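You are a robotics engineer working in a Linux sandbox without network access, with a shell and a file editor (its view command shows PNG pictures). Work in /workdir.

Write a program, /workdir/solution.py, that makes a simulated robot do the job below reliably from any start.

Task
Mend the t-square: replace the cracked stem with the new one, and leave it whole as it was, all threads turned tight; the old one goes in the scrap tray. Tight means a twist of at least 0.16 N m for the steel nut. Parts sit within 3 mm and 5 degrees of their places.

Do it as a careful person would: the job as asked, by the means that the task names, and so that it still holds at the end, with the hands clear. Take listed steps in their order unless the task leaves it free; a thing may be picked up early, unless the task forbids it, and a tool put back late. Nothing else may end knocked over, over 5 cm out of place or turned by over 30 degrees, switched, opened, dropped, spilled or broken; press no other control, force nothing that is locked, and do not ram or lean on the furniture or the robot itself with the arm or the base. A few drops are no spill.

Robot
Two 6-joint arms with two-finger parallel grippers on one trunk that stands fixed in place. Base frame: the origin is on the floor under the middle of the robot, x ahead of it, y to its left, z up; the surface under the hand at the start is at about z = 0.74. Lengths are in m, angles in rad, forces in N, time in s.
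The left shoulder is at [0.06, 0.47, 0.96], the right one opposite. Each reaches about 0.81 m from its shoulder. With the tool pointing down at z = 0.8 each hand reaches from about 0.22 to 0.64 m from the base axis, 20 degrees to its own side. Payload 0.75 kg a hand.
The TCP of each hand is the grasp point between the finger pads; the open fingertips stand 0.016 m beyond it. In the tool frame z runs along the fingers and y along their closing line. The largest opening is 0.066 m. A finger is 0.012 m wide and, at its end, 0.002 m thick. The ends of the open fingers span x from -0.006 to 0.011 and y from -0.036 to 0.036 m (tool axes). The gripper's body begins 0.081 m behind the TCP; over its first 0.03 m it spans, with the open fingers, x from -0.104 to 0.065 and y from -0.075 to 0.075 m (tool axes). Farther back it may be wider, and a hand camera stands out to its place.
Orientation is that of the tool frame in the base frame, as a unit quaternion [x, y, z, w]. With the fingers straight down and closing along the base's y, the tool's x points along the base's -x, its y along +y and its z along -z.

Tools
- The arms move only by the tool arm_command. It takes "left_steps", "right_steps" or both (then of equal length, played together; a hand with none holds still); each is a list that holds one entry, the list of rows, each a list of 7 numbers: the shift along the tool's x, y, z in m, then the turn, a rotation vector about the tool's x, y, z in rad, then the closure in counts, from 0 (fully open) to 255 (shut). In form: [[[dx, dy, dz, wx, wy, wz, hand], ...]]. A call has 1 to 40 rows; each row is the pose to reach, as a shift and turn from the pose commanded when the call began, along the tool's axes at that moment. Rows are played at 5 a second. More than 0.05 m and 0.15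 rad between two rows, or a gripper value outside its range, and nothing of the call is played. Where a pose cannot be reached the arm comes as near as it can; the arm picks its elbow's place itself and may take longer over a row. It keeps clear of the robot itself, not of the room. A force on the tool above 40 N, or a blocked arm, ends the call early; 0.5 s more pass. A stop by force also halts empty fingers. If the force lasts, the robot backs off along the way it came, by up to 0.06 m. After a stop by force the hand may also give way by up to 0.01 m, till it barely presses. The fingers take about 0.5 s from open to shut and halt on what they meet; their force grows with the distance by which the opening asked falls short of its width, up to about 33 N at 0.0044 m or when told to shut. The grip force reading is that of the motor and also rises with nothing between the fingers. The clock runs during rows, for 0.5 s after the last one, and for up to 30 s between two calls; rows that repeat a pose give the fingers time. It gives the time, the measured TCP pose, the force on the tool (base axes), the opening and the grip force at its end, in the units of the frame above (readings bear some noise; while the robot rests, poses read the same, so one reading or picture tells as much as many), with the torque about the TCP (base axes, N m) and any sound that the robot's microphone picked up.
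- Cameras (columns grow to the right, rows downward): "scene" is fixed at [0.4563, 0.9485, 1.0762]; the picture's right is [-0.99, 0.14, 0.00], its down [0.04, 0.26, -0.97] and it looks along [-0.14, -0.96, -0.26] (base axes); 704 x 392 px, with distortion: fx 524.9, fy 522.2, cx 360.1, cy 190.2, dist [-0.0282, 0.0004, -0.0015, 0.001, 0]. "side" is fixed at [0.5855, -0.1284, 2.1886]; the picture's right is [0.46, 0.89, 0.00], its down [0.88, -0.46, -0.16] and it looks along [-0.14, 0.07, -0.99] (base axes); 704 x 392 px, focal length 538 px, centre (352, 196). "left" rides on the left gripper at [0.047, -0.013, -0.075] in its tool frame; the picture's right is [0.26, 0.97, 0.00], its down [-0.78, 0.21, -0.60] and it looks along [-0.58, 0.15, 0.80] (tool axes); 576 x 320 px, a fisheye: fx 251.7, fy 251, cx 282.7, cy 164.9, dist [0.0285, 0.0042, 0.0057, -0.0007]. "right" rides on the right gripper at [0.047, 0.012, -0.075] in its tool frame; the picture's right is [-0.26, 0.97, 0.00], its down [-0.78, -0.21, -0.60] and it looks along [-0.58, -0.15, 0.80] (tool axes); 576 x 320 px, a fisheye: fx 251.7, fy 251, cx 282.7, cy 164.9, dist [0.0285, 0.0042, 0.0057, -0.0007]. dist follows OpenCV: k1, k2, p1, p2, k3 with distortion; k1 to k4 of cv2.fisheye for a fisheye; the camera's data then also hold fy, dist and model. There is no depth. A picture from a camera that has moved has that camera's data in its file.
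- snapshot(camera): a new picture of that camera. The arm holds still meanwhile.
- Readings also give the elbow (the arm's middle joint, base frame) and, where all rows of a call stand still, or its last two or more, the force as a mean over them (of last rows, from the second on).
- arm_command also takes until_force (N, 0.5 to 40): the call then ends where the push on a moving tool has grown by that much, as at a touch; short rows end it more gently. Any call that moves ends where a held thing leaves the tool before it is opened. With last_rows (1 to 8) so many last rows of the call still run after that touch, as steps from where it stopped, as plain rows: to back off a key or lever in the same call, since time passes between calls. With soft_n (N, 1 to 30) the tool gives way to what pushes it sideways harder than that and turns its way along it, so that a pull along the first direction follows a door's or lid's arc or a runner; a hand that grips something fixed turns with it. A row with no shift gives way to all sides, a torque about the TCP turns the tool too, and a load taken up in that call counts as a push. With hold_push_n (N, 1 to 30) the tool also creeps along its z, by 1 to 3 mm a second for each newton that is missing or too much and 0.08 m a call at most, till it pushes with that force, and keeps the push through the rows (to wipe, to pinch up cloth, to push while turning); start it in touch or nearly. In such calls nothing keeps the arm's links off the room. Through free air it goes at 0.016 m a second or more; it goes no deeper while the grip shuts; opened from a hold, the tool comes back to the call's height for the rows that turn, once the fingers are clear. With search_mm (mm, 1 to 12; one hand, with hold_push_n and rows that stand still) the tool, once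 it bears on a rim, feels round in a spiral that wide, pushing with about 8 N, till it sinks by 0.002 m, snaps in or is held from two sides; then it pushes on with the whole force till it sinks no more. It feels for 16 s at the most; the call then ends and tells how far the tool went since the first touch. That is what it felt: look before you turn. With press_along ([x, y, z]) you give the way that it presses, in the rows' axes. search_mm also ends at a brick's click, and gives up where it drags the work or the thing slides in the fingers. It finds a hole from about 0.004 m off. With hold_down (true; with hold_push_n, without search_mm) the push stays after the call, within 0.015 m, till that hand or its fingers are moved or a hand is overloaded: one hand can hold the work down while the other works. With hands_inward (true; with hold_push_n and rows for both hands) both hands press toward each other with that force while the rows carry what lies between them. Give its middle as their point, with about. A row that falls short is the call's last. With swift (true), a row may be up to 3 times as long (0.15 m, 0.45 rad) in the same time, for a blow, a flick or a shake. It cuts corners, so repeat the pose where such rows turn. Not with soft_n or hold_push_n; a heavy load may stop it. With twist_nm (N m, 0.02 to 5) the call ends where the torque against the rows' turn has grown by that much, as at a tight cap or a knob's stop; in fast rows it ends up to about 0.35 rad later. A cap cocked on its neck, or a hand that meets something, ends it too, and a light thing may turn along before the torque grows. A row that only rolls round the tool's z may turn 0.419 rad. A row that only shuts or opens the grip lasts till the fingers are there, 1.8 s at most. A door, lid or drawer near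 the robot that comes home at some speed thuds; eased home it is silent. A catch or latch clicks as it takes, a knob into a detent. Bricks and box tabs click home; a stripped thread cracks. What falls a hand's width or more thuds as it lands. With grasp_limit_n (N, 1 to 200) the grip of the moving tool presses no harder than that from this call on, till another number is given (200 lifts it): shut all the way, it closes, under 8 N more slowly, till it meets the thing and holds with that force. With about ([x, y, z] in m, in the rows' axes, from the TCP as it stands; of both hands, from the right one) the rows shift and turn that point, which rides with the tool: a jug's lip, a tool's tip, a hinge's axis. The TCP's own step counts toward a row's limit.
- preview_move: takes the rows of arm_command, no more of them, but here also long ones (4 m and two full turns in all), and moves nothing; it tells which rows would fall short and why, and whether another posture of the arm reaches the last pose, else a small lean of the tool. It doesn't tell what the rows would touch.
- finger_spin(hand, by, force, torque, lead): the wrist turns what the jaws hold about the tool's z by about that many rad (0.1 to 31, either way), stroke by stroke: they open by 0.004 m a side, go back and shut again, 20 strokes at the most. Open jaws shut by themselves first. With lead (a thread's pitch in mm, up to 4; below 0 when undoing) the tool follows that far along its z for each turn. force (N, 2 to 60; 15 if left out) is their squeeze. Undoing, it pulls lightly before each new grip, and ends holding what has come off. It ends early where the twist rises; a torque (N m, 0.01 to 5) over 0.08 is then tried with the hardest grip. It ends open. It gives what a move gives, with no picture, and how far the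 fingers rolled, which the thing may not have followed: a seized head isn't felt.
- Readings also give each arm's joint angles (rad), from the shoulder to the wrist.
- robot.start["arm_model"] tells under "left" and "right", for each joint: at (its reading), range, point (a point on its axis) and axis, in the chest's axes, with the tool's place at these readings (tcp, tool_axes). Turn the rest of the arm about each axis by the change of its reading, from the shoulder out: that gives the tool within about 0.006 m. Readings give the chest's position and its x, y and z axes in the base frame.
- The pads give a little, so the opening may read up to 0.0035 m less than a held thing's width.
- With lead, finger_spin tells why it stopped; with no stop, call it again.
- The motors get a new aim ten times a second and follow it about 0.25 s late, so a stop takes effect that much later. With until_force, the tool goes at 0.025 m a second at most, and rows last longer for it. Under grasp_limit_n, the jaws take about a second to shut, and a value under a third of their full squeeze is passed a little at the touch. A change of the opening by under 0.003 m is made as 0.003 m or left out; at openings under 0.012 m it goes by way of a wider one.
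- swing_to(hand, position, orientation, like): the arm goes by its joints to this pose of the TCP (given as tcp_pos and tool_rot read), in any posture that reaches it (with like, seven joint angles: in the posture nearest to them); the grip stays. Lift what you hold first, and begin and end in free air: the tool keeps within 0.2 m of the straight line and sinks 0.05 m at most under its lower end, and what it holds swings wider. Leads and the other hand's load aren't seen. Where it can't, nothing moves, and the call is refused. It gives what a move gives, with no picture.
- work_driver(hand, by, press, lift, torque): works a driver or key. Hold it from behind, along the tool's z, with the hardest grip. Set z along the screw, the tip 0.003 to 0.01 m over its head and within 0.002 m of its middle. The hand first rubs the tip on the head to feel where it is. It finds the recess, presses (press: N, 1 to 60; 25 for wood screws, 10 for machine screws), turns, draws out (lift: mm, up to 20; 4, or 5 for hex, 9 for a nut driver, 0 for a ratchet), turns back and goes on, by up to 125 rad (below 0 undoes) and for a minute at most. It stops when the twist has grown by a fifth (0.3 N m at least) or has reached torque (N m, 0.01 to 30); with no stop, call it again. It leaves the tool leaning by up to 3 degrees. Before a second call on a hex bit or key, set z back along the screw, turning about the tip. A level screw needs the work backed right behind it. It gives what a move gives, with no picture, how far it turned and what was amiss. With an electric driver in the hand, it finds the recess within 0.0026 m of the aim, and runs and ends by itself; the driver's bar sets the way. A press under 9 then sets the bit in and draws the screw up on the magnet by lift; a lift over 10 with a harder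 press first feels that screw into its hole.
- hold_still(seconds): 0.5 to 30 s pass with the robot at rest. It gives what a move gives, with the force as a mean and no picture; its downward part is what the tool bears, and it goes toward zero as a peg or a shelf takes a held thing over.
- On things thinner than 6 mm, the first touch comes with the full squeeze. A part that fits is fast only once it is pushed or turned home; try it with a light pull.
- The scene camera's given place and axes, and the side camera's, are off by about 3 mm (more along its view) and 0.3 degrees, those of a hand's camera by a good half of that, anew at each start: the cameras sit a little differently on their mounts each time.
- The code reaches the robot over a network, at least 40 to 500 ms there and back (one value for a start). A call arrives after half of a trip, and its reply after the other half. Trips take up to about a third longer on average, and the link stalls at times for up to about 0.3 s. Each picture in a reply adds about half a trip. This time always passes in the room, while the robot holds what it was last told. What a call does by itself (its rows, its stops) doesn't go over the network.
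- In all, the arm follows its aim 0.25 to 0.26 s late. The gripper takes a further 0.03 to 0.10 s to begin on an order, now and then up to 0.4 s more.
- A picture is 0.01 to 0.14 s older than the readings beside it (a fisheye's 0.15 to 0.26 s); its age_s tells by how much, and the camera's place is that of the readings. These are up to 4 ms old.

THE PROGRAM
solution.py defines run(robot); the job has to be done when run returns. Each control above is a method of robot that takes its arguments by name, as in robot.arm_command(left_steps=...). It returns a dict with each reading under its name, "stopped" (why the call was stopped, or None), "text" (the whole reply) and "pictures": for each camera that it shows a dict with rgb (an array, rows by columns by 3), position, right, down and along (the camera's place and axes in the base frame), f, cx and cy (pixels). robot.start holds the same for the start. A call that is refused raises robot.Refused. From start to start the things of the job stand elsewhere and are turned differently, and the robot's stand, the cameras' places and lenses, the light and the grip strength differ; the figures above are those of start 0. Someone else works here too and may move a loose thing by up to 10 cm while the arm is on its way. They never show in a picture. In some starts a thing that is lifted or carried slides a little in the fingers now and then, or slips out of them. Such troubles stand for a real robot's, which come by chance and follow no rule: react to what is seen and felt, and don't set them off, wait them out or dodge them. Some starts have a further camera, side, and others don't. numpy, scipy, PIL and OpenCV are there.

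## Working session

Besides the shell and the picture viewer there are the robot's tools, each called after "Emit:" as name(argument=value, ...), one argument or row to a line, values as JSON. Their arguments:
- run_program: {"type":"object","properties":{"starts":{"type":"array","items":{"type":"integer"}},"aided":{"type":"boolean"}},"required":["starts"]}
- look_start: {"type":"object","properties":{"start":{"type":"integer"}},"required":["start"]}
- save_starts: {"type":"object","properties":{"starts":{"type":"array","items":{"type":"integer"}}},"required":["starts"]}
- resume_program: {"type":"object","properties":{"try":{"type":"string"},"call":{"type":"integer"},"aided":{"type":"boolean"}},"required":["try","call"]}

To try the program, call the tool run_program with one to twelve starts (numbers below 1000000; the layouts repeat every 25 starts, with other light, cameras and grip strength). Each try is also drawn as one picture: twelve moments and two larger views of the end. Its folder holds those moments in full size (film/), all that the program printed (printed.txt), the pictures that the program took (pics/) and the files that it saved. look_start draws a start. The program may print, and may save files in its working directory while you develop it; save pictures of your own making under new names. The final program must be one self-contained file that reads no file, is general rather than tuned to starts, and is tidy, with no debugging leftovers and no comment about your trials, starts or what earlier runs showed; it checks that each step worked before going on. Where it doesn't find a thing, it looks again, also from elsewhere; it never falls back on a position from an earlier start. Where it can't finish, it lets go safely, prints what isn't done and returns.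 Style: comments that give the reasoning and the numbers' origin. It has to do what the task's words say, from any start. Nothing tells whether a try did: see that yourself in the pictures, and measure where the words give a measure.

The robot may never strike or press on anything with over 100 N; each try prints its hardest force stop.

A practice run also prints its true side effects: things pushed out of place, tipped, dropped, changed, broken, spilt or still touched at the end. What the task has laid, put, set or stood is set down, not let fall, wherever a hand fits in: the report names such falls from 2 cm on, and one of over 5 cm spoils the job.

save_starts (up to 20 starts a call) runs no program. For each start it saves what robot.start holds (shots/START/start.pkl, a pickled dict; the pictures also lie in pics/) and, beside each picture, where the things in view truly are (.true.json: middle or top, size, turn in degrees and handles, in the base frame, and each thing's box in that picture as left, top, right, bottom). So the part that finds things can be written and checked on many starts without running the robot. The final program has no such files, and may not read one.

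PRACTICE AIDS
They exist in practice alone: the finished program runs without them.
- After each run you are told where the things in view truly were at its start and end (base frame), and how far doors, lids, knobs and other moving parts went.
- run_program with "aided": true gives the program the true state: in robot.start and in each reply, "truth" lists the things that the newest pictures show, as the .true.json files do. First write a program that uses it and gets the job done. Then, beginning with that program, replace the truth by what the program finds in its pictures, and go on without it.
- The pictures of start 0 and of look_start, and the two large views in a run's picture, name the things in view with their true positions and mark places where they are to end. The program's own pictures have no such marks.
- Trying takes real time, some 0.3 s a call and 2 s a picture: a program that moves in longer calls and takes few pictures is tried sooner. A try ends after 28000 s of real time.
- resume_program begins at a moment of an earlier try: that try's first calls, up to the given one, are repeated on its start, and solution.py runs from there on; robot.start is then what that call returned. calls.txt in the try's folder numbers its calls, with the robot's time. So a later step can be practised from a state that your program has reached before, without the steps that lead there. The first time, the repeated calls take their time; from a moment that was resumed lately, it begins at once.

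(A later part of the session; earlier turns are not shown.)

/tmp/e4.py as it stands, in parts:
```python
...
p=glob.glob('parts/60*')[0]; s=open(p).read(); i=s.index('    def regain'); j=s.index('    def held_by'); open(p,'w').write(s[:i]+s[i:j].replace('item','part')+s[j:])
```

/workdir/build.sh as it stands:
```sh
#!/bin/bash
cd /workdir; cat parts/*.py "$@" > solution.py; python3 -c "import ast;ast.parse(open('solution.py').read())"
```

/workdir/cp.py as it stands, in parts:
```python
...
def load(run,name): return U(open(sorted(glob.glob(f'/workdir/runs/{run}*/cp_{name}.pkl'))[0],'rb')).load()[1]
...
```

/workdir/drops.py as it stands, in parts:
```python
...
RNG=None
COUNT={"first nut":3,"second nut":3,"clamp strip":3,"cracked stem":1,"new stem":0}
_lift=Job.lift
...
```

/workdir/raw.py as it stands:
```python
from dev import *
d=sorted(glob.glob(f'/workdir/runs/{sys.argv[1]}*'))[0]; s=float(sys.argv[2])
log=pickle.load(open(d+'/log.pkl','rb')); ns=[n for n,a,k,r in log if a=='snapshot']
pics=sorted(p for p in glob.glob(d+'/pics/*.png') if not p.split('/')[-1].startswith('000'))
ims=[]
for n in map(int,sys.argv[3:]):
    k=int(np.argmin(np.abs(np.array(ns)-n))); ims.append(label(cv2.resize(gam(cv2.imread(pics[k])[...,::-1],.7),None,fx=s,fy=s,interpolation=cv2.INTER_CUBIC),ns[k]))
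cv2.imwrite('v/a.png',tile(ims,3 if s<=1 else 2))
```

```bash
cd /workdir && grep -B3 -A2 "\] slide" runs/031_start24/notes.txt | cut -c1-200
```

```text
[25] look setting jig 0.78 e0.79 305/399  [ 2.79  1.36 -4.42] [ 0.47  0.34 -0.06] off [-0.03  0.64 -1.24  0.01  0.51 -2.97]
[27] look setting jig 0.75 e0.78 273/383  [-0.19  0.06  0.31] [ 0.07 -0.01 -0.02] off [-0.05  0.51 -1.03 -0.    0.37 -2.98]
[31] look setting jig 0.75 e0.80 259/364  [-0.24  0.1   0.08] [ 0.01  0.02 -0.03] off [-0.05  0.5  -1.03 -0.03  0.37 -2.94]
[31] slide [-96.22   3.75] 22.0 [-2.0, 2.3, 0.9] [-0.03, -0.24, 0.01] [('setting j', [0.431, -0.088, 0.754], -120.0, 0)]
[33] look setting jig 0.76 e0.80 246/353  [-0.52 -1.13 -0.62] [-0.01  0.24  4.25] off [-0.01  0.23 -0.34 -0.25  0.12 -2.42]
[33] slide [-14.08 -10.98] 6.8601303693151685 [10.4, -5.8, 0.4] [0.61, 0.11, -0.57] [('setting j', [0.389, -0.076, 0.754], -105.0, 0)]
[35] look setting jig 0.79 e0.83 253/355  [-0.4  -0.83  0.11] [-0.04 -0.02  2.14] off [-0.03  0.22 -0.36 -0.19  0.16 -2.47]
[35] slide [-14.27 -10.95] 6.938450555935827 [2.6, 12.6, 5.5] [-0.56, 0.31, -1.29] [('setting j', [0.389, -0.076, 0.754], -105.0, 0)]
[37] look setting jig 0.76 e0.80 227/340  [-0.52 -1.37  0.02] [-0.07  0.02  2.49] off [-0.05  0.27 -0.47 -0.16  0.28 -2.57]
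[37] slide [-14.74 -10.41] 6.888469181470966 [-0.2, 20.3, 8.8] [-1.0, 0.26, -1.28] [('setting j', [0.389, -0.076, 0.754], -105.0, 0)]
[39] look setting jig 0.76 e0.80 223/342  [-0.03 -2.56 -0.08] [-0.06 -0.03  4.75] off [-0.09  0.32 -0.54 -0.1   0.33 -2.69]
[39] slide [-15.27 -11.14] 6.836789484717316 [-2.5, 20.5, 10.3] [-0.64, 0.07, -0.91] [('setting j', [0.389, -0.076, 0.754], -105.0, 0)]
[41] look setting jig 0.78 e0.84 194/311  [ 4.89 -5.6  -0.23] [-0.08 -0.03  8.51] off [-0.11  0.38 -0.62 -0.01  0.38 -2.73]
[44] look setting jig 0.74 e0.77 256/362  [0.14 1.16 0.26] [-0.   -0.15 -0.05] off [-0.19  0.4  -0.73  0.1   0.36 -2.91]
--
[437] look setting jig 0.64 e0.66 229/365  [-1.   -1.78 -0.39] [ 0.06  0.04 -0.19] off [ 0.28  0.11 -0.22  0.1  -0.27 -2.88]
[439] look setting jig 0.65 e0.68 193/319  [-0.83 -0.56 -0.23] [-0.14  0.03  0.04] off [ 0.21  0.06 -0.07  0.17 -0.24 -2.95]
[443] look setting jig 0.66 e0.71 189/302  [0.41 0.3  0.27] [ 0.06 -0.06  0.04] off [ 0.22  0.06 -0.13  0.18 -0.26 -2.91]
[443] slide [ 80.23 -12.32] -15.45164254725169 [-4.7, 5.2, 0.0] [-0.43, 0.05, -0.03] [('setting j', [0.388, -0.077, 0.754], -106.0, 0)]
[445] look setting jig 0.64 e0.68 182/301  [0.29 1.53 0.06] [ 0.03 -0.1  -0.96] off [ 0.21  0.09 -0.2   0.27 -0.29 -2.98]
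[445] slide [18.81  8.47] -3.8242240534513985 [-15.9, 9.9, 6.0] [-0.04, 0.07, 0.64] [('setting j', [0.419, -0.098, 0.754], -117.0, 0)]
[447] look setting jig 0.68 e0.69 192/296  [0.3  0.47 0.13] [ 0.05  0.05 -2.12] off [ 0.24  0.03 -0.12  0.21 -0.34 -2.94]
[447] slide [12.49  9.97] -2.791819228637306 [-16.6, 8.2, 4.9] [0.36, -0.28, 0.59] [('setting j', [0.423, -0.099, 0.754], -118.0, 0)]
[449] look setting jig 0.66 e0.57 216/296  [ 0.23  1.17 -0.25] [-0.04  0.03 -0.86] off [ 0.25  0.11 -0.21  0.19 -0.27 -2.92]
[449] slide [13.34  9.25] -2.6917581861787276 [-9.1, -3.5, 0.3] [0.45, -0.42, 0.87] [('setting j', [0.423, -0.099, 0.754], -118.0, 0)]
[451] look setting jig 0.65 e0.57 199/318  [0.22 0.09 0.09] [ 0.    0.01 -1.08] off [ 0.25  0.09 -0.21  0.19 -0.26 -2.92]
[451] slide [13.39  9.17] -2.782509973949889 [-15.2, 3.3, 2.9] [0.58, -0.54, 0.87] [('setting j', [0.423, -0.099, 0.754], -118.0, 0)]
[453] look setting jig 0.67 e0.60 203/314  [ 0.11 -0.36  0.07] [-0.02 -0.04 -0.35] off [ 0.24  0.09 -0.22  0.23 -0.24 -2.95]
[456] look setting jig 0.70 e0.62 247/355  [ 0.16  0.02 -0.32] [ 0.02 -0.01 -0.13] off [ 0.25  0.09 -0.15  0.23 -0.34 -2.96]
```

```bash
cd /workdir && cp -r parts parts_v6 && sed -i 's/"cracked stem":1/"cracked stem":0/' drops.py && ./build.sh harness.py drops.py
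```

```text
(no output)
```

Emit:
run_program(
  starts=[14,16,17,18],
  aided=true,
)

```text
start 14: the program ran to its end; ended at 3795 s after 867 calls; force stops 1, the hardest at 40 N; side effects: none; picture: runs/032_start14/film.png
truly, at the start (base frame, m): setting jig middle [0.623, 0.06, 0.754], turned -55.0 degrees; walnut square head middle [0.543, 0.175, 0.772], turned -55.0 degrees; new stem middle [0.528, -0.242, 0.762], turned -176.0 degrees; clamp strip middle [0.543, 0.175, 0.777], turned -55.0 degrees; steel nut middle [0.517, 0.157, 0.787], turned -55.0 degrees; steel nut middle [0.569, 0.193, 0.787], turned -55.0 degrees; cracked stem middle [0.62, 0.065, 0.771], turned -55.0 degrees; scrap tray top [0.566, 0.371, 0.744], turned 8.0 degrees; spare stem board middle [0.528, -0.242, 0.75], turned -176.0 degrees; scrap tray middle [0.566, 0.371, 0.755], turned 8.0 degrees
truly, at the end (base frame, m): setting jig middle [0.665, 0.01, 0.754], turned -52.0 degrees; walnut square head middle [0.579, 0.12, 0.772], turned -52.0 degrees; new stem middle [0.528, -0.242, 0.762], turned -176.0 degrees; clamp strip middle [0.578, 0.12, 0.777], turned -52.0 degrees; steel nut middle [0.561, 0.044, 0.76], turned -37.0 degrees; steel nut middle [0.928, 0.436, 0.752], turned -140.0 degrees; cracked stem middle [0.662, 0.015, 0.771], turned -52.0 degrees; scrap tray top [0.566, 0.371, 0.744], turned 8.0 degrees; spare stem board middle [0.528, -0.242, 0.75], turned -176.0 degrees; scrap tray middle [0.566, 0.371, 0.755], turned 8.0 degrees
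setback: the left arm did not get there (stopped in row 15 (left hand): the held thing left the tool; the commanded pose is now the measured one)
setback: the setting jig is not where it was
setback: the setting jig is not where it was
setback: the setting jig is not where it was
setback: the first nut is not where it was
setback: the first nut is not where it was
setback: the first nut is not where it was
setback: the setting jig is not where it was
setback: the first nut is not where it was
setback: the setting jig is not where it was
setback: dropped on purpose
setback: dropped on purpose
setback: dropped on purpose
setback: the second nut is nowhere to be seen, or cannot be got at
setback: dropped on purpose
setback: the second nut has slipped in the fingers
setback: the second nut has slipped in the fingers
setback: the left arm did not get there (stopped in row 2 (left hand): the force on the tool passed its limit at 40 N (the readings are from after the stop); the commanded pose is now the measured one)
setback: the fingers did not get hold of the setting jig
setback: the setting jig is not where it was
setback: row 1 steps farther than a row can; nothing moved
setback: the setting jig is nowhere to be seen, or cannot be got at
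setback: the setting jig is nowhere to be seen, or cannot be got at
setback: the fingers did not get hold of the setting jig
setback: the left arm cannot reach [0.53 0.09 0.77]
setback: the setting jig is out of reach
not done: take off the second nut; take off the clamp strip; lay the cracked stem in the scrap tray

start 16: the program ran to its end; ended at 1597 s after 616 calls; force stops 0; side effects: none; picture: runs/032_start16/film.png
truly, at the start (base frame, m): setting jig middle [0.422, -0.02, 0.754], turned -90.0 degrees; walnut square head middle [0.422, 0.12, 0.772], turned -90.0 degrees; new stem middle [0.526, -0.317, 0.762], turned -162.0 degrees; clamp strip middle [0.422, 0.12, 0.777], turned -90.0 degrees; steel nut middle [0.39, 0.12, 0.787], turned -90.0 degrees; steel nut middle [0.454, 0.12, 0.787], turned -90.0 degrees; cracked stem middle [0.422, -0.014, 0.771], turned -90.0 degrees; scrap tray top [0.501, 0.265, 0.744], turned 2.0 degrees; scrap tray middle [0.501, 0.265, 0.755], turned 2.0 degrees
truly, at the end (base frame, m): setting jig middle [0.422, -0.02, 0.754], turned -90.0 degrees; walnut square head middle [0.422, 0.12, 0.772], turned -90.0 degrees; new stem middle [0.526, -0.317, 0.762], turned -162.0 degrees; clamp strip middle [0.421, 0.39, 0.744], turned -88.0 degrees; steel nut middle [0.365, 0.052, 0.76], turned 43.0 degrees; steel nut middle [0.365, 0.009, 0.76], turned -127.0 degrees; cracked stem middle [0.525, 0.288, 0.746], turned 2.0 degrees; scrap tray top [0.52, 0.288, 0.744], turned 2.0 degrees; scrap tray middle [0.52, 0.288, 0.755], turned 2.0 degrees; spare stem board middle [0.526, -0.317, 0.75], turned -162.0 degrees
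setback: dropped on purpose
setback: dropped on purpose
setback: dropped on purpose
setback: dropped on purpose
setback: the second nut has slipped in the fingers
setback: the second nut has slipped in the fingers
setback: dropped on purpose
setback: dropped on purpose
setback: the second nut is not where it was
setback: there is no free place for the second nut
setback: there is no free place for the second nut
setback: dropped on purpose
setback: the left hand cannot get at the clamp strip
setback: the left hand cannot get at the clamp strip
setback: the left hand cannot get at the clamp strip
setback: dropped on purpose
setback: the fingers did not get hold of the clamp strip
setback: the clamp strip is not where it was
setback: dropped on purpose
the t-square is mended

start 17: the program ran to its end; ended at 420 s after 219 calls; force stops 41, the hardest at 55 N; side effects: square stem worn is still touched; square clamp is still touched; picture: runs/032_start17/film.png
truly, at the start (base frame, m): setting jig middle [0.504, 0.077, 0.754], turned -80.0 degrees; walnut square head middle [0.48, 0.215, 0.772], turned -80.0 degrees; new stem middle [0.484, -0.255, 0.762], turned -163.0 degrees; clamp strip middle [0.48, 0.215, 0.777], turned -80.0 degrees; steel nut middle [0.449, 0.209, 0.787], turned -80.0 degrees; steel nut middle [0.512, 0.22, 0.787], turned -80.0 degrees; cracked stem middle [0.503, 0.083, 0.771], turned -80.0 degrees; scrap tray top [0.451, 0.36, 0.744], turned 3.0 degrees; scrap tray middle [0.451, 0.36, 0.755], turned 3.0 degrees; spare stem board middle [0.484, -0.255, 0.75], turned -163.0 degrees
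truly, at the end (base frame, m): setting jig middle [0.504, 0.077, 0.754], turned -80.0 degrees; walnut square head middle [0.389, 0.184, 0.779], turned -104.0 degrees; new stem middle [0.484, -0.255, 0.762], turned -163.0 degrees; clamp strip middle [0.388, 0.184, 0.783], turned -105.0 degrees; steel nut middle [0.369, 0.188, 0.789], turned 119.0 degrees; steel nut middle [0.415, 0.175, 0.801], turned -103.0 degrees; cracked stem middle [0.357, 0.054, 0.764], turned -104.0 degrees; scrap tray top [0.451, 0.36, 0.744], turned 3.0 degrees; scrap tray middle [0.451, 0.36, 0.755], turned 3.0 degrees; spare stem board middle [0.484, -0.255, 0.75], turned -163.0 degrees
ssed its limit at 50 N (the readings are from after the stop); the commanded pose is now the measured one)
setback: the left arm did not get there (stopped in row 4 (left hand): the force on the tool passed its limit at 48 N (the readings are from after the stop); the commanded pose is now the measured one)
setback: the left arm did not get there (stopped in row 4 (left hand): the force on the tool passed its limit at 51 N (the readings are from after the stop); the commanded pose is now the measured one)
setback: the left arm did not get there (stopped in row 4 (left hand): the force on the tool passed its limit at 48 N (the readings are from after the stop); the commanded pose is now the measured one)
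setback: the left arm did not get there (stopped in row 4 (left hand): the force on the tool passed its limit at 48 N (the readings are from after the stop); the commanded pose is now the measured one)
setback: the left arm did not get there (stopped in row 4 (left hand): the force on the tool passed its limit at 46 N (the readings are from after the stop); the commanded pose is now the measured one)
setback: the left arm did not get there (stopped in row 4 (left hand): the force on the tool passed its limit at 51 N (the readings are from after the stop); the commanded pose is now the measured one)
setback: the left arm did not get there (stopped in row 4 (left hand): the force on the tool passed its limit at 53 N (the readings are from after the stop); the commanded pose is now the measured one)
setback: the left arm did not get there (stopped in row 4 (left hand): the force on the tool passed its limit at 48 N (the readings are from after the stop); the commanded pose is now the measured one)
setback: the left arm did not get there (stopped in row 4 (left hand): the force on the tool passed its limit at 55 N (the readings are from after the stop); the commanded pose is now the measured one)
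setback: the left arm did not get there (stopped in row 4 (left hand): the force on the tool passed its limit at 47 N (the readings are from after the stop); the commanded pose is now the measured one)
setback: the left arm did not get there (stopped in row 4 (left hand): the force on the tool passed its limit at 50 N (the readings are from after the stop); the commanded pose is now the measured one)
not done: take off the first nut; take off the second nut; take off the clamp strip; lay the cracked stem in the scrap tray; put the setting jig back; take the hands away

start 18: the program ran to its end; ended at 1288 s after 516 calls; force stops 0; side effects: none; picture: runs/032_start18/film.png
truly, at the start (base frame, m): setting jig middle [0.455, -0.051, 0.754], turned -77.0 degrees; walnut square head middle [0.424, 0.086, 0.772], turned -77.0 degrees; new stem middle [0.527, -0.359, 0.762], turned -177.0 degrees; clamp strip middle [0.424, 0.086, 0.777], turned -77.0 degrees; steel nut middle [0.393, 0.079, 0.787], turned -77.0 degrees; steel nut middle [0.456, 0.093, 0.787], turned -77.0 degrees; cracked stem middle [0.454, -0.045, 0.771], turned -77.0 degrees; scrap tray top [0.509, 0.285, 0.744], turned -8.0 degrees; spare stem board middle [0.527, -0.359, 0.75], turned -177.0 degrees; scrap tray middle [0.509, 0.285, 0.755], turned -8.0 degrees
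truly, at the end (base frame, m): setting jig middle [0.455, -0.051, 0.754], turned -77.0 degrees; walnut square head middle [0.425, 0.085, 0.772], turned -77.0 degrees; new stem middle [0.527, -0.359, 0.762], turned -177.0 degrees; clamp strip middle [0.426, 0.134, 0.75], turned -77.0 degrees; steel nut middle [0.385, 0.01, 0.76], turned 138.0 degrees; steel nut middle [0.414, 0.155, 0.746], turned -153.0 degrees; cracked stem middle [0.455, -0.046, 0.771], turned -77.0 degrees; scrap tray top [0.509, 0.285, 0.744], turned -8.0 degrees; scrap tray middle [0.509, 0.285, 0.755], turned -8.0 degrees; spare stem board middle [0.527, -0.359, 0.75], turned -177.0 degrees
setback: dropped on purpose
setback: dropped on purpose
setback: dropped on purpose
setback: dropped on purpose
setback: dropped on purpose
setback: dropped on purpose
setback: the left hand cannot get at the clamp strip
setback: the left hand cannot get at the clamp strip
setback: the left hand cannot get at the clamp strip
setback: the left hand cannot get at the clamp strip
setback: the clamp strip is nowhere to be seen, or cannot be got at
setback: the clamp strip is nowhere to be seen, or cannot be got at
setback: the clamp strip is nowhere to be seen, or cannot be got at
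setback: the clamp strip is nowhere to be seen, or cannot be got at
setback: the clamp strip is nowhere to be seen, or cannot be got at
setback: the clamp strip is nowhere to be seen, or cannot be got at
setback: the clamp strip is nowhere to be seen, or cannot be got at
setback: the clamp strip is nowhere to be seen, or cannot be got at
setback: the clamp strip is nowhere to be seen, or cannot be got at
not done: take off the clamp strip; lay the cracked stem in the scrap tray
```

```bash
cd /workdir && echo == 17; grep -n -m1 -B26 -A12 "SETBACK" runs/032_start17/notes.txt | cut -d- -f2- | cut -c1-175; echo == 14;  grep -m1 -B14 -A22 "SETBACK" runs/032_start14/notes.txt | cut -c1-175
```

```text
== 17
[33] see first nut 0.97 0.97 0.03 e0.96 68 [-0.12 -0.01 -0.2 ] [ 0.01 -0.03 -0.  ]
[35] grip t=83.3 tcp [ 0.6  0.7 20.4] tilt [-0.1  0.4] j6 -2.89 w 0.0436 F [-0.5, 0.5, 1.1] Mz -0.01 g 0.0  
[37] undo 0.7208584417543531 1.8461973398659859 [('steel nut', [0.449, 0.209, 0.789], -157.0, 0), ('steel nut', [0.512, 0.22, 0.787], -80.0, 0)]
[40] look setting jig 0.82 e0.74 148/188  [0.16 0.05 0.03] [ 0.02 -0.    0.06] off [ 0.88  1.5  -2.72 -3.03  2.9  -4.36]
[40] see first nut 0.87 0.87 0.13 e0.87 61 [-0.15  0.02 -0.09] [-0.   -0.03  0.  ]
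[42] grip t=97.5 tcp [ 0.7  0.7 20.7] tilt [-0.3  0.3] j6 -2.89 w 0.0436 F [-0.5, -0.1, -0.4] Mz 0.03 g 0.0  
[44] undo 1.5544858783169482 2.769296009798979 [('steel nut', [0.449, 0.209, 0.79], 174.0, 0), ('steel nut', [0.512, 0.22, 0.787], -80.0, 0)]
[47] look setting jig 0.84 e0.77 158/197  [-0.27 -0.05 -0.01] [0.04 0.04 0.05] off [ 0.9   1.5  -2.72 -3.1   2.9  -4.3 ]
[47] see first nut 0.98 0.96 0.01 e0.97 67 [-0.08  0.02  0.11] [ 0.01 -0.01 -0.  ]
[48] grip t=110.7 tcp [ 0.6 -0.  21.1] tilt [-0.6  0. ] j6 -2.88 w 0.0436 F [-0.5, -0.1, -0.3] Mz -0.01 g 0.0  
[50] undo 2.5857382015641655 3.6923946797319718 [('steel nut', [0.449, 0.209, 0.791], 144.0, 0), ('steel nut', [0.512, 0.22, 0.787], -80.0, 0)]
[53] look setting jig 0.84 e0.77 156/192  [0.28 0.11 0.01] [-0.   -0.   -0.12] off [ 0.9   1.5  -2.72 -3.09  2.9  -4.32]
[53] see first nut 0.94 0.93 0.06 e0.93 63 [-0.1   0.03  0.11] [-0.   -0.03 -0.  ]
[58] grip t=128.8 tcp [-0.6 -0.4 19.6] tilt [-0.2  0.2] j6 -2.90 w 0.0436 F [0.7, -0.7, -2.5] Mz 0.01 g 0.0  
[60] undo 3.6156606522831853 4.615493349664965 [('steel nut', [0.449, 0.209, 0.792], 113.0, 0), ('steel nut', [0.512, 0.22, 0.787], -80.0, 0)]
[63] look setting jig 0.83 e0.74 156/196  [-0.16 -0.29 -0.  ] [-0.    0.02  0.07] off [ 0.9   1.49 -2.69 -3.1   2.91 -4.3 ]
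[63] see first nut 0.84 0.84 0.16 e0.83 59 [-0.13  0.08 -0.03] [-0.02 -0.02  0.  ]
[64] grip t=141.9 tcp [-0.1  0.1 20.8] tilt [-0.   0.1] j6 -2.90 w 0.0436 F [-0.2, -0.2, -2.2] Mz -0.02 g 0.0  
[66] undo 4.504283326966056 5.538592019597959 [('steel nut', [0.449, 0.209, 0.793], 84.0, 0), ('steel nut', [0.512, 0.22, 0.787], -80.0, 0)]
[69] look setting jig 0.85 e0.77 163/195  [-0.12  0.33 -0.11] [-0.02 -0.   -0.1 ] off [ 0.89  1.5  -2.69 -3.09  2.9  -4.32]
[69] see first nut 0.94 0.94 0.06 e0.95 66 [-0.09 -0.01  0.05] [ 0.01 -0.02  0.  ]
[73] grip t=158.7 tcp [-1.3 -1.5 22.3] tilt [-0.4 -0.7] j6 -2.90 w 0.0436 F [-1.4, -0.1, 0.0] Mz -0.01 g 0.0  
[75] undo 5.479699989782739 6.461690689530952 [('steel nut', [0.45, 0.208, 0.793], 55.0, 1), ('steel nut', [0.512, 0.22, 0.787], -80.0, 0)]
[77] look setting jig 0.89 e0.90 178/205  [ 0.46 -0.19  0.1 ] [ 0.27 -0.17  0.21] off [ 0.97  1.34 -2.42 -3.16  2.48 -4.02]
[77] see first nut 0.93 0.93 0.07 e0.92 37 [ 0.08  0.05 -0.59] [ 0.18 -0.27  0.  ]
[80] DROP first nut [  1.38 -29.58  66.  ] [-0.51  3.17  0.65]
63:[80] SETBACK dropped on purpose
[85] look setting jig 0.83 e0.75 402/495  [-0.91 -0.77 -1.15] [-0.06 -0.49  0.09] off [ 0.78  1.02 -1.61 -2.72  1.7  -4.3 ]
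[85] look scrap tray 0.07 e0.39 2/30  [0. 0. 0.] [0. 0. 0.] off [ 0.78  1.02 -1.61 -2.72  1.7  -4.3 ]
[85] look spare stem board 0.00 e0.00 0/0  [0. 0. 0.] [0. 0. 0.] off [ 0.78  1.02 -1.61 -2.72  1.7  -4.3 ]
[85] spot first nut [ 0.  2. 46.] yaw -0 tilt 180 0.94 0.94 w0.94 n49 ev132 gap -1 -1 m43 BELIEVED
[87] look setting jig 0.82 e0.77 302/379  [ 0.78 -0.15  0.91] [ 0.22 -0.15 -0.04] off [ 0.88  0.75 -1.32 -2.76  1.42 -4.14]
[87] look scrap tray 0.67 e0.84 85/133 WIDE [-2.27 -2.7   1.26] [-0.28 -0.29 -0.36] off [ 0.86  0.9  -1.86 -2.82  2.19 -4.32]
[87] look spare stem board 0.00 e0.00 0/0  [0. 0. 0.] [0. 0. 0.] off [ 0.86  0.9  -1.86 -2.82  2.19 -4.32]
[87] spot first nut [-1.  1. 48.] yaw -0 tilt 180 0.86 0.86 w0.85 n60 ev157 gap 1 1 m40 BELIEVED
[87] REGAIN first nut [ 0.95  2.12 47.24] yaw 80 tilt 180 flat True studs False TRUE [(array([ 0.91,  0.15, 32.  ]), 0, 0), (array([ 1.09,  1.14, 47.  ]), 219, 180), (array([ 
[90] look setting jig 0.80 e0.75 327/409  [ 3.05  2.49 -0.  ] [0.2  0.13 0.48] off [ 0.82  0.54 -1.2  -2.76  1.65 -3.72]
[90] see first nut 0.75 0.75 0.25 e0.74 56 [-4.7  -3.07  1.12] [0.01 0.01 0.  ]
[92] look setting jig 0.78 e0.72 267/321  [-0.51 -0.15 -0.37] [-0.2   0.17 -0.03] off [ 0.78  0.57 -1.11 -2.78  1.79 -3.7 ]
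== 14
[12] spot spare stem board [ 0.61 -0.25] -176 0.78 0.74 248 310
[14] spot spare stem board [ 0.66 -0.24] -176 0.72 0.68 385 422
[14] spot spare stem board [ 0.39 -0.26] 4 0.47 0.18 238 50
[14] spot spare stem board [ 0.61 -0.25] -176 0.73 0.68 385 424
[14] spot spare stem board [ 0.34 -0.26] 4 0.54 0.17 277 109
[16] look setting jig 0.80 e0.89 292/386  [-1.43 -4.16 -3.38] [ 0.14  0.04 -0.99] off [-0.94 -0.73  0.78  2.09 -1.42 -1.57]
[18] look setting jig 0.64 e0.63 143/208  [-6.27 -8.38 -3.87] [ 0.02  0.33 -0.32] off [-0.41  0.15 -1.45 -0.18  3.5  -0.24]
[20] look setting jig 0.71 e0.76 408/588  [ 4.94 -0.62 -2.23] [-0.31 -0.15  0.75] off [-0.75  0.97 -2.19  0.14  3.26 -0.28]
[21] checkpoint s4
[25] look setting jig 0.82 e0.81 229/295  [ 2.87 -0.7  -0.22] [ 0.14 -0.07  0.08] off [-0.51  1.21 -2.61  0.02  3.32  0.26]
[27] look setting jig 0.75 e0.74 145/209  [-0.23 -0.45  0.31] [ 0.12  0.04 -0.42] off [-0.44  1.09 -2.44 -0.1   3.27  0.23]
[27] see first nut 0.92 0.92 0.08 e0.91 58 [ 0.04 -0.04  0.38] [-0.01 -0.01  0.  ]
[31] grip t=65.4 tcp [-0.2  0.5 19.5] tilt [-0.7  0.4] j6 -2.89 w 0.043 F [1.5, -2.2, -0.1] Mz -0.02 g 0.0  
[33] TEXT arm_command stopped in row 15 (left hand): the held thing left the tool; the commanded pose is now the measured one
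[33] SETBACK the left arm did not get there (stopped in row 15 (left hand): the held thing left the tool; the commanded pose is now the measured one)
[40] look setting jig 0.24 e0.17 39/219  [0. 0. 0.] [0. 0. 0.] off [-0.44  1.09 -2.44 -0.1   3.27  0.23]
[40] SETBACK the setting jig is not where it was
[44] spot setting jig [0.54 0.18] -52 0.39 0.42 247 137
[44] spot setting jig [ 0.73 -0.04] 132 0.33 0.23 138 -40
[44] spot setting jig [ 0.77 -0.09] 132 0.40 0.16 151 2
[44] spot setting jig [0.58 0.13] -48 0.19 0.11 119 -334
[46] spot setting jig [0.55 0.18] -56 0.41 0.34 166 50
[46] spot setting jig [ 0.71 -0.05] 124 0.37 0.36 116 18
[46] spot setting jig [ 0.74 -0.1 ] 124 0.36 0.10 97 -26
[46] spot setting jig [0.51 0.23] -56 0.27 0.09 104 -132
[48] spot setting jig [0.55 0.18] -56 0.57 0.40 217 165
[48] spot setting jig [ 0.7  -0.05] 124 0.61 0.53 146 112
[48] spot setting jig [ 0.73 -0.09] 124 0.57 0.17 117 45
[48] spot setting jig [0.48 0.28] -56 0.36 0.08 121 -44
[50] spot setting jig [0.54 0.18] -48 0.37 0.37 250 67
[50] spot setting jig [ 0.73 -0.02] 132 0.32 0.19 169 -82
[50] spot setting jig [ 0.77 -0.07] 132 0.34 0.14 161 -62
[50] spot setting jig [ 0.8  -0.13] 128 0.27 0.19 122 -83
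[52] spot setting jig [0.54 0.18] -52 0.45 0.36 240 116
[52] spot setting jig [ 0.7  -0.05] 124 0.24 0.17 62 -70
[52] spot setting jig [ 0.74 -0.1 ] 124 0.29 0.12 57 -53
[52] spot setting jig [ 0.63 -0.06] 100 0.13 0.17 39 -126
```

```bash
cd /workdir && python3 raw.py 032_start14 0.8 27 40 44 48 2>&1 | tail -1; sed -n '/^\[92\]/,$p' runs/032_start17/notes.txt | grep -v "scrap tray\|spare stem\|stops so far" | cut -c1-175 | head -40
```

```text
[92] look setting jig 0.78 e0.72 267/321  [-0.51 -0.15 -0.37] [-0.2   0.17 -0.03] off [ 0.78  0.57 -1.11 -2.78  1.79 -3.7 ]
[92] see first nut 0.76 0.76 0.24 e0.75 55 [-0.33 -0.27  0.79] [ 0.01  0.   -0.  ]
[98] at first nut t=229.6 tcp [ 8.4 -0.2  1.1] tilt [-28.9   0.7] j6 0.52 w 0.0382 F [10.2, -4.4, -2.7] Mz -0.07 g 0.0  
[101] look setting jig 0.20 e0.21 58/292  [0. 0. 0.] [0. 0. 0.] off [ 0.78  0.57 -1.11 -2.78  1.79 -3.7 ]
[101] SETBACK the setting jig is not where it was
[104] TEXT arm_command stopped in row 3 (left hand): the force on the tool passed its limit at 40 N (the readings are from after the stop); the commanded pose is now the measu
[104] SETBACK the left arm did not get there (stopped in row 3 (left hand): the force on the tool passed its limit at 40 N (the readings are from after the stop); the commande
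[107] TEXT arm_command stopped in row 3 (left hand): the force on the tool passed its limit at 44 N (the readings are from after the stop); the commanded pose is now the measu
[107] SETBACK the left arm did not get there (stopped in row 3 (left hand): the force on the tool passed its limit at 44 N (the readings are from after the stop); the commande
[110] TEXT arm_command stopped in row 4 (left hand): the force on the tool passed its limit at 49 N (the readings are from after the stop); the commanded pose is now the measu
[110] SETBACK the left arm did not get there (stopped in row 4 (left hand): the force on the tool passed its limit at 49 N (the readings are from after the stop); the commande
[113] TEXT arm_command stopped in row 4 (left hand): the force on the tool passed its limit at 50 N (the readings are from after the stop); the commanded pose is now the measu
[113] SETBACK the left arm did not get there (stopped in row 4 (left hand): the force on the tool passed its limit at 50 N (the readings are from after the stop); the commande
[116] TEXT arm_command stopped in row 4 (left hand): the force on the tool passed its limit at 47 N (the readings are from after the stop); the commanded pose is now the measu
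[116] SETBACK the left arm did not get there (stopped in row 4 (left hand): the force on the tool passed its limit at 47 N (the readings are from after the stop); the commande
[119] TEXT arm_command stopped in row 3 (left hand): the force on the tool passed its limit at 47 N (the readings are from after the stop); the commanded pose is now the measu
[119] SETBACK the left arm did not get there (stopped in row 3 (left hand): the force on the tool passed its limit at 47 N (the readings are from after the stop); the commande
[122] TEXT arm_command stopped in row 3 (left hand): the force on the tool passed its limit at 50 N (the readings are from after the stop); the commanded pose is now the measu
[122] SETBACK the left arm did not get there (stopped in row 3 (left hand): the force on the tool passed its limit at 50 N (the readings are from after the stop); the commande
[125] TEXT arm_command stopped in row 4 (left hand): the force on the tool passed its limit at 46 N (the readings are from after the stop); the commanded pose is now the measu
[125] SETBACK the left arm did not get there (stopped in row 4 (left hand): the force on the tool passed its limit at 46 N (the readings are from after the stop); the commande
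[128] TEXT arm_command stopped in row 4 (left hand): the force on the tool passed its limit at 52 N (the readings are from after the stop); the commanded pose is now the measu
[128] SETBACK the left arm did not get there (stopped in row 4 (left hand): the force on the tool passed its limit at 52 N (the readings are from after the stop); the commande
[131] TEXT arm_command stopped in row 3 (left hand): the force on the tool passed its limit at 49 N (the readings are from after the stop); the commanded pose is now the measu
[131] SETBACK the left arm did not get there (stopped in row 3 (left hand): the force on the tool passed its limit at 49 N (the readings are from after the stop); the commande
[134] TEXT arm_command stopped in row 3 (left hand): the force on the tool passed its limit at 42 N (the readings are from after the stop); the commanded pose is now the measu
[134] SETBACK the left arm did not get there (stopped in row 3 (left hand): the force on the tool passed its limit at 42 N (the readings are from after the stop); the commande
[137] TEXT arm_command stopped in row 4 (left hand): the force on the tool passed its limit at 47 N (the readings are from after the stop); the commanded pose is now the measu
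[137] SETBACK the left arm did not get there (stopped in row 4 (left hand): the force on the tool passed its limit at 47 N (the readings are from after the stop); the commande
[139] TEXT arm_command stopped in row 4 (left hand): the force on the tool passed its limit at 47 N (the readings are from after the stop); the commanded pose is now the measu
[139] SETBACK the left arm did not get there (stopped in row 4 (left hand): the force on the tool passed its limit at 47 N (the readings are from after the stop); the commande
[142] TEXT arm_command stopped in row 3 (left hand): the force on the tool passed its limit at 48 N (the readings are from after the stop); the commanded pose is now the measu
[142] SETBACK the left arm did not get there (stopped in row 3 (left hand): the force on the tool passed its limit at 48 N (the readings are from after the stop); the commande
[145] TEXT arm_command stopped in row 4 (left hand): the force on the tool passed its limit at 47 N (the readings are from after the stop); the commanded pose is now the measu
[145] SETBACK the left arm did not get there (stopped in row 4 (left hand): the force on the tool passed its limit at 47 N (the readings are from after the stop); the commande
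[148] TEXT arm_command stopped in row 4 (left hand): the force on the tool passed its limit at 50 N (the readings are from after the stop); the commanded pose is now the measu
[148] SETBACK the left arm did not get there (stopped in row 4 (left hand): the force on the tool passed its limit at 50 N (the readings are from after the stop); the commande
[151] TEXT arm_command stopped in row 4 (left hand): the force on the tool passed its limit at 49 N (the readings are from after the stop); the commanded pose is now the measu
[151] SETBACK the left arm did not get there (stopped in row 4 (left hand): the force on the tool passed its limit at 49 N (the readings are from after the stop); the commande
[154] TEXT arm_command stopped in row 4 (left hand): the force on the tool passed its limit at 50 N (the readings are from after the stop); the commanded pose is now the measu
```

View /workdir/v/a.png

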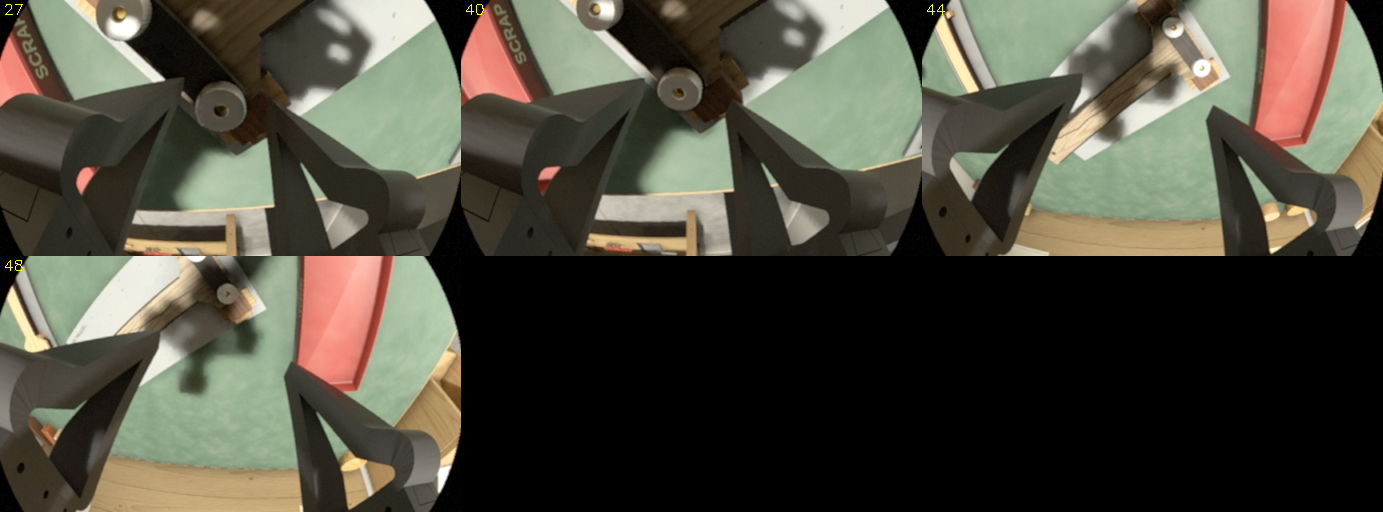

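```bash
cd /workdir && cat > fs.py <<'E'
import pickle,glob,sys,numpy as np
np.set_printoptions(precision=1,suppress=True,linewidth=200)
L=pickle.load(open('runs/032_start14/log.pkl','rb'))
for n,a,k,r in L[27:38]:
    if a=='arm_command': print(n,len(k['left_steps'][0]),np.array(k['left_steps'][0][-1])*[1e3,1e3,1e3,1,1,1,1],np.array(r['left_tcp_pos'])*1e3,'F',r['left_force'],'M',r['left_ft_torque'],'w',r['left_gripper_width'],'g',r['left_grasp_force'],'j',r['left_joint angles'][6],[(t['name'][:6],t['centre'],t['yaw'],t['tilt']) for t in r.get('truth',[]) if 'walnut' in t['name'] and 'centre' in t])
print()
for d in sorted(glob.glob('runs/02[89]_*')+glob.glob('runs/03[0-2]_*')):
    L=[e for e in pickle.load(open(d+'/log.pkl','rb')) if e[1]=='arm_command' and 'left_steps' in e[2]]
    S=[i for i,(n,a,k,r) in enumerate(L) if abs(k['left_steps'][0][-1][5]+5.8)<1e-6 and k['left_steps'][0][-1][6]==255]
    if not S: continue
    i=S[0]; p=lambda j:np.array(L[j][3]['left_tcp_pos'])*1e3
    dz=[(p(j)-p(j-1))[2] for j in S]
    print(d[5:],'shut',p(i-1)-p(i-2),'stroke',p(i)-p(i-1),'Fz %.1f %.1f'%(L[i-1][3]['left_force'][2],L[i][3]['left_force'][2]),'g',L[i-1][3]['left_grasp_force'],'w',L[i-1][3]['left_gripper_width'],'all dz %.1f..%.1f'%(min(dz),max(dz)))
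E
python3 fs.py
```

```text
28 2 [-2.2 -1.5  3.9  0.  -0.   0.  88.9] [513.2 153.8 797.8] F [-4.4, 3.8, 0.3] M [-0.06, -0.07, -0.01] w 0.043 g 0.0 j -2.896 [('walnut', [0.543, 0.175, 0.772], -55.0, 0)]
29 2 [  3.5   0.6 -10.5  -0.    0.   -0.   88.9] [513.6 153.8 798.4] F [1.5, -1.6, -0.9] M [0.08, 0.08, 0.0] w 0.043 g 0.0 j -2.896 [('walnut', [0.543, 0.175, 0.772], -55.0, 0)]
30 2 [ 0.3  0.  -1.1 -0.   0.   0.  88.9] [513.7 153.7 798.6] F [-0.1, 0.7, -0.4] M [0.03, -0.03, 0.01] w 0.043 g 0.0 j -2.896 [('walnut', [0.543, 0.175, 0.772], -55.0, 0)]
31 2 [ 0.8  0.1 -0.  -0.   0.  -0.  88.9] [515.3 153.6 799.4] F [1.5, -2.2, -0.1] M [0.04, 0.06, -0.02] w 0.043 g 0.0 j -2.892 [('walnut', [0.543, 0.175, 0.772], -55.0, 0)]
32 3 [  3.    1.5   5.   -0.    0.    0.  255. ] [517.1 152.1 801.4] F [-7.6, 6.2, 0.4] M [-0.03, 0.03, 0.07] w 0.0218 g 28.1 j -2.887 [('walnut', [0.543, 0.175, 0.773], -55.0, 0)]
33 15 [  0.    0.    0.    0.    0.   -5.8 255. ] [522.2 143.7 806.6] F [1.3, -0.9, 0.0] M [0.07, 0.09, -0.03] w 0.0 g 14.9 j 2.904 [('walnut', [0.544, 0.175, 0.776], -55.0, 12)]
34 3 [  0.    0.    0.    0.    0.    0.  139.1] [521.5 143.7 806.8] F [-3.0, 1.2, 0.0] M [-0.07, -0.07, -0.01] w 0.03 g 0.1 j 2.904 [('walnut', [0.544, 0.175, 0.776], -55.0, 11)]
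35 4 [  5.5  -1.6 -29.8   0.    0.   -0.  139.1] [522.  144.1 822. ] F [1.0, -1.1, -2.6] M [-0.07, -0.06, -0.02] w 0.03 g 0.1 j 2.904 [('walnut', [0.544, 0.175, 0.776], -55.0, 11)]
36 28 [-14.7  -0.4  -2.4  -0.1   0.    2.8 139.1] [513.2 153.4 827. ] F [7.4, -4.9, -0.5] M [0.06, 0.1, -0.01] w 0.03 g 0.0 j 0.105 [('walnut', [0.544, 0.175, 0.776], -55.0, 11)]
37 3 [  3.9   0.5  14.7   0.    0.    0.1 139.1] [513.  153.7 826.9] F [-1.5, 0.7, -0.2] M [0.03, 0.06, 0.0] w 0.03 g 0.1 j -0.002 [('walnut', [0.544, 0.175, 0.776], -55.0, 11)]
38 3 [-3.6 -0.7 -8.8  0.  -0.   0.  88.9] [513.3 153.4 827.1] F [1.6, -0.9, -0.7] M [0.07, 0.11, 0.02] w 0.043 g 0.0 j -0.002 [('walnut', [0.544, 0.175, 0.776], -55.0, 11)]

028_start113 shut [ 0.8 -0.8  0.8] stroke [ 1.2 -0.5  0.6] Fz -0.6 0.7 g 33.6 w 0.0221 all dz 0.0..1.3
028_start114 shut [0.5 0.1 0.3] stroke [ 0.5 -0.2  0.5] Fz -0.8 1.6 g 29.7 w 0.022 all dz -1.7..1.1
028_start115 shut [ 0.5 -0.1 -0.1] stroke [0.6 0.3 0.6] Fz 1.9 7.4 g 21.8 w 0.022 all dz -0.5..1.1
028_start117 shut [0.3 0.3 0. ] stroke [ 0.5 -1.   0.8] Fz -0.6 1.3 g 23.9 w 0.022 all dz 0.1..1.1
028_start118 shut [ 0.1 -1.   0. ] stroke [ 0.  -0.5  0.3] Fz 1.5 3.9 g 31.4 w 0.0215 all dz 0.3..1.0
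028_start119 shut [0.6 0.  0. ] stroke [-0.2 -0.8  0.1] Fz 6.6 1.6 g 31.1 w 0.0218 all dz 0.1..0.6
029_start101 shut [ 0.3 -0.3  0. ] stroke [ 0.2 -0.2  0.3] Fz 1.5 8.5 g 32.5 w 0.0215 all dz 0.3..0.8
029_start106 shut [ 0.2 -1.1 -0.4] stroke [ 0.9 -1.6  0.2] Fz -0.4 2.7 g 25.1 w 0.0221 all dz -0.1..0.7
029_start120 shut [ 0.   0.3 -0.2] stroke [0.  0.1 0.4] Fz 5.7 0.4 g 33.1 w 0.022 all dz -1.6..0.8
029_start121 shut [ 1.1 -1.1 -0.3] stroke [ 0.3 -0.3  0.5] Fz 7.7 5.3 g 29.7 w 0.0217 all dz 0.1..0.5
029_start122 shut [ 0.7 -1.3  1.1] stroke [ 0.7 -0.5  0.6] Fz 0.1 2.3 g 25.4 w 0.0216 all dz 0.1..1.1
029_start123 shut [ 0.2 -0.3  0.2] stroke [-0.2 -0.2  0.1] Fz 2.3 6.0 g 24.4 w 0.0221 all dz 0.1..1.1
029_start124 shut [ 0.5 -0.5 -0.3] stroke [-0.5 -1.2  0.5] Fz 0.5 1.6 g 27.6 w 0.0219 all dz 0.0..0.9
029_start138 shut [ 0.6 -1.2  0.6] stroke [ 0.4 -0.2  0.1] Fz -0.9 8.7 g 33.0 w 0.022 all dz 0.0..2.0
029_start142 shut [ 0.3 -0.8  0. ] stroke [0.  0.1 0.3] Fz 3.6 4.8 g 32.5 w 0.022 all dz -0.4..0.8
029_start143 shut [ 0.6 -0.4  1.7] stroke [ 0.3  0.  -0.6] Fz 0.6 5.4 g 32.3 w 0.0216 all dz -0.6..1.0
030_start13 shut [ 0.4 -0.1 -0.1] stroke [-0.2 -0.2  0.5] Fz 0.5 1.6 g 33.1 w 0.0221 all dz -0.4..0.8
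030_start19 shut [ 2.4 -1.3  1.6] stroke [ 0.1 -0.8  0.2] Fz 0.6 4.8 g 33.0 w 0.0216 all dz -0.3..1.1
030_start20 shut [ 0.6 -0.7  0. ] stroke [0.3 0.1 0.3] Fz 3.2 6.0 g 32.9 w 0.022 all dz 0.2..2.8
030_start22 shut [ 0.7 -0.6  0.1] stroke [ 0.2 -0.3  0.5] Fz -0.4 1.7 g 32.5 w 0.0218 all dz 0.3..0.9
031_start13 shut [ 0.7 -0.1 -0.1] stroke [ 0.5 -0.1  0.3] Fz 0.1 5.1 g 32.8 w 0.0221 all dz -0.3..1.7
031_start14 shut [ 0.5 -0.6  0.8] stroke [ 0.6 -0.9  0.7] Fz 1.1 2.7 g 28.1 w 0.0221 all dz 0.4..1.2
031_start21 shut [0.1 0.4 0. ] stroke [ 0.2 -0.3  0. ] Fz 1.8 6.2 g 20.5 w 0.022 all dz 0.0..0.8
031_start22 shut [ 0.4 -0.2  0. ] stroke [0.2 0.  0.3] Fz 0.0 6.9 g 33.1 w 0.0218 all dz 0.3..1.1
031_start23 shut [-0.5  0.4  0.1] stroke [0.9 0.2 0.2] Fz -0.1 9.4 g 33.2 w 0.022 all dz 0.2..1.0
031_start24 shut [-0.5  0.3 -0.1] stroke [ 0.5 -0.7  0.6] Fz 0.7 0.9 g 31.0 w 0.0218 all dz -1.5..1.6
032_start14 shut [ 1.8 -1.5  2. ] stroke [ 5.1 -8.4  5.2] Fz 0.4 0.0 g 28.1 w 0.0218 all dz 0.0..5.2
032_start16 shut [-0.1  0.3 -0.1] stroke [ 0.3 -0.1  0.6] Fz 1.5 5.4 g 32.5 w 0.0221 all dz 0.4..1.2
032_start17 shut [ 0.4  0.5 -0.2] stroke [ 0.7 -0.9  0.8] Fz 4.9 3.9 g 28.3 w 0.022 all dz 0.4..0.8
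032_start18 shut [ 0.1 -0.1  0. ] stroke [ 0.3 -0.3  0.6] Fz 0.9 9.1 g 32.3 w 0.0217 all dz 0.3..1.0
```

```bash
cd /workdir && ls && wc -l parts/* && cat build.sh && cat ed.py
```

```text
aided.py
build.sh
bundle.py
cp.py
dev.py
drops.py
drops2.py
dry.py
e1.py
e2.py
e3.py
e4.py
e5.py
e_base.py
ed.py
err1.py
errmodel.py
exp_base.py
exp_common.py
exp_tq.py
fing.py
fingers0.py
fs.py
gentle.py
geo1.py
geo2.py
harness.py
kin0.py
lag.py
lag2.py
lag3.py
lay.py
lg.py
mont.py
mt.py
o1.txt
o2.txt
p.py
p1.py
p2.py
p3.py
parts
parts_v1
parts_v2
parts_v3
parts_v4
parts_v5
parts_v6
pics
raw.py
reach.py
replay.py
res.py
runs
shots
show.py
slips.py
solution.py
start0
summ.py
t_b.py
t_board.py
t_board2.py
t_board3.py
t_crop.py
t_dbg.py
t_dbg2.py
t_dbg3.py
t_fall.py
t_free.py
t_hue.py
t_long.py
t_long2.py
t_long3.py
t_long4.py
t_long5.py
t_nut.py
t_nut2.py
t_nut3.py
t_push.py
t_set.py
t_spot.py
t_strip.py
t_tray.py
t_weak.py
t_weak2.py
tips.py
tri.py
v
   142 parts/10_geometry.py
   152 parts/20_models.py
   236 parts/30_fit.py
   114 parts/35_find.py
   328 parts/40_arm.py
    97 parts/50_world.py
   318 parts/60_eyes.py
   474 parts/70_hands.py
   356 parts/80_job.py
  2217 total
#!/bin/bash
cd /workdir; cat parts/*.py "$@" > solution.py; python3 -c "import ast;ast.parse(open('solution.py').read())"
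def sub(p,old,new,count=1):
    p=glob.glob('/workdir/parts/'+p+'*')[0]; s=open(p).read(); assert s.count(old)>=1,(p,old); open(p,'w').write(s.replace(old,new,count))
def between(p,a,b,new):
    p=glob.glob('/workdir/parts/'+p+'*')[0]; s=open(p).read(); i=s.index(a); j=s.index(b,i) if b else len(s); open(p,'w').write(s[:i]+new+s[j:])
import glob
```

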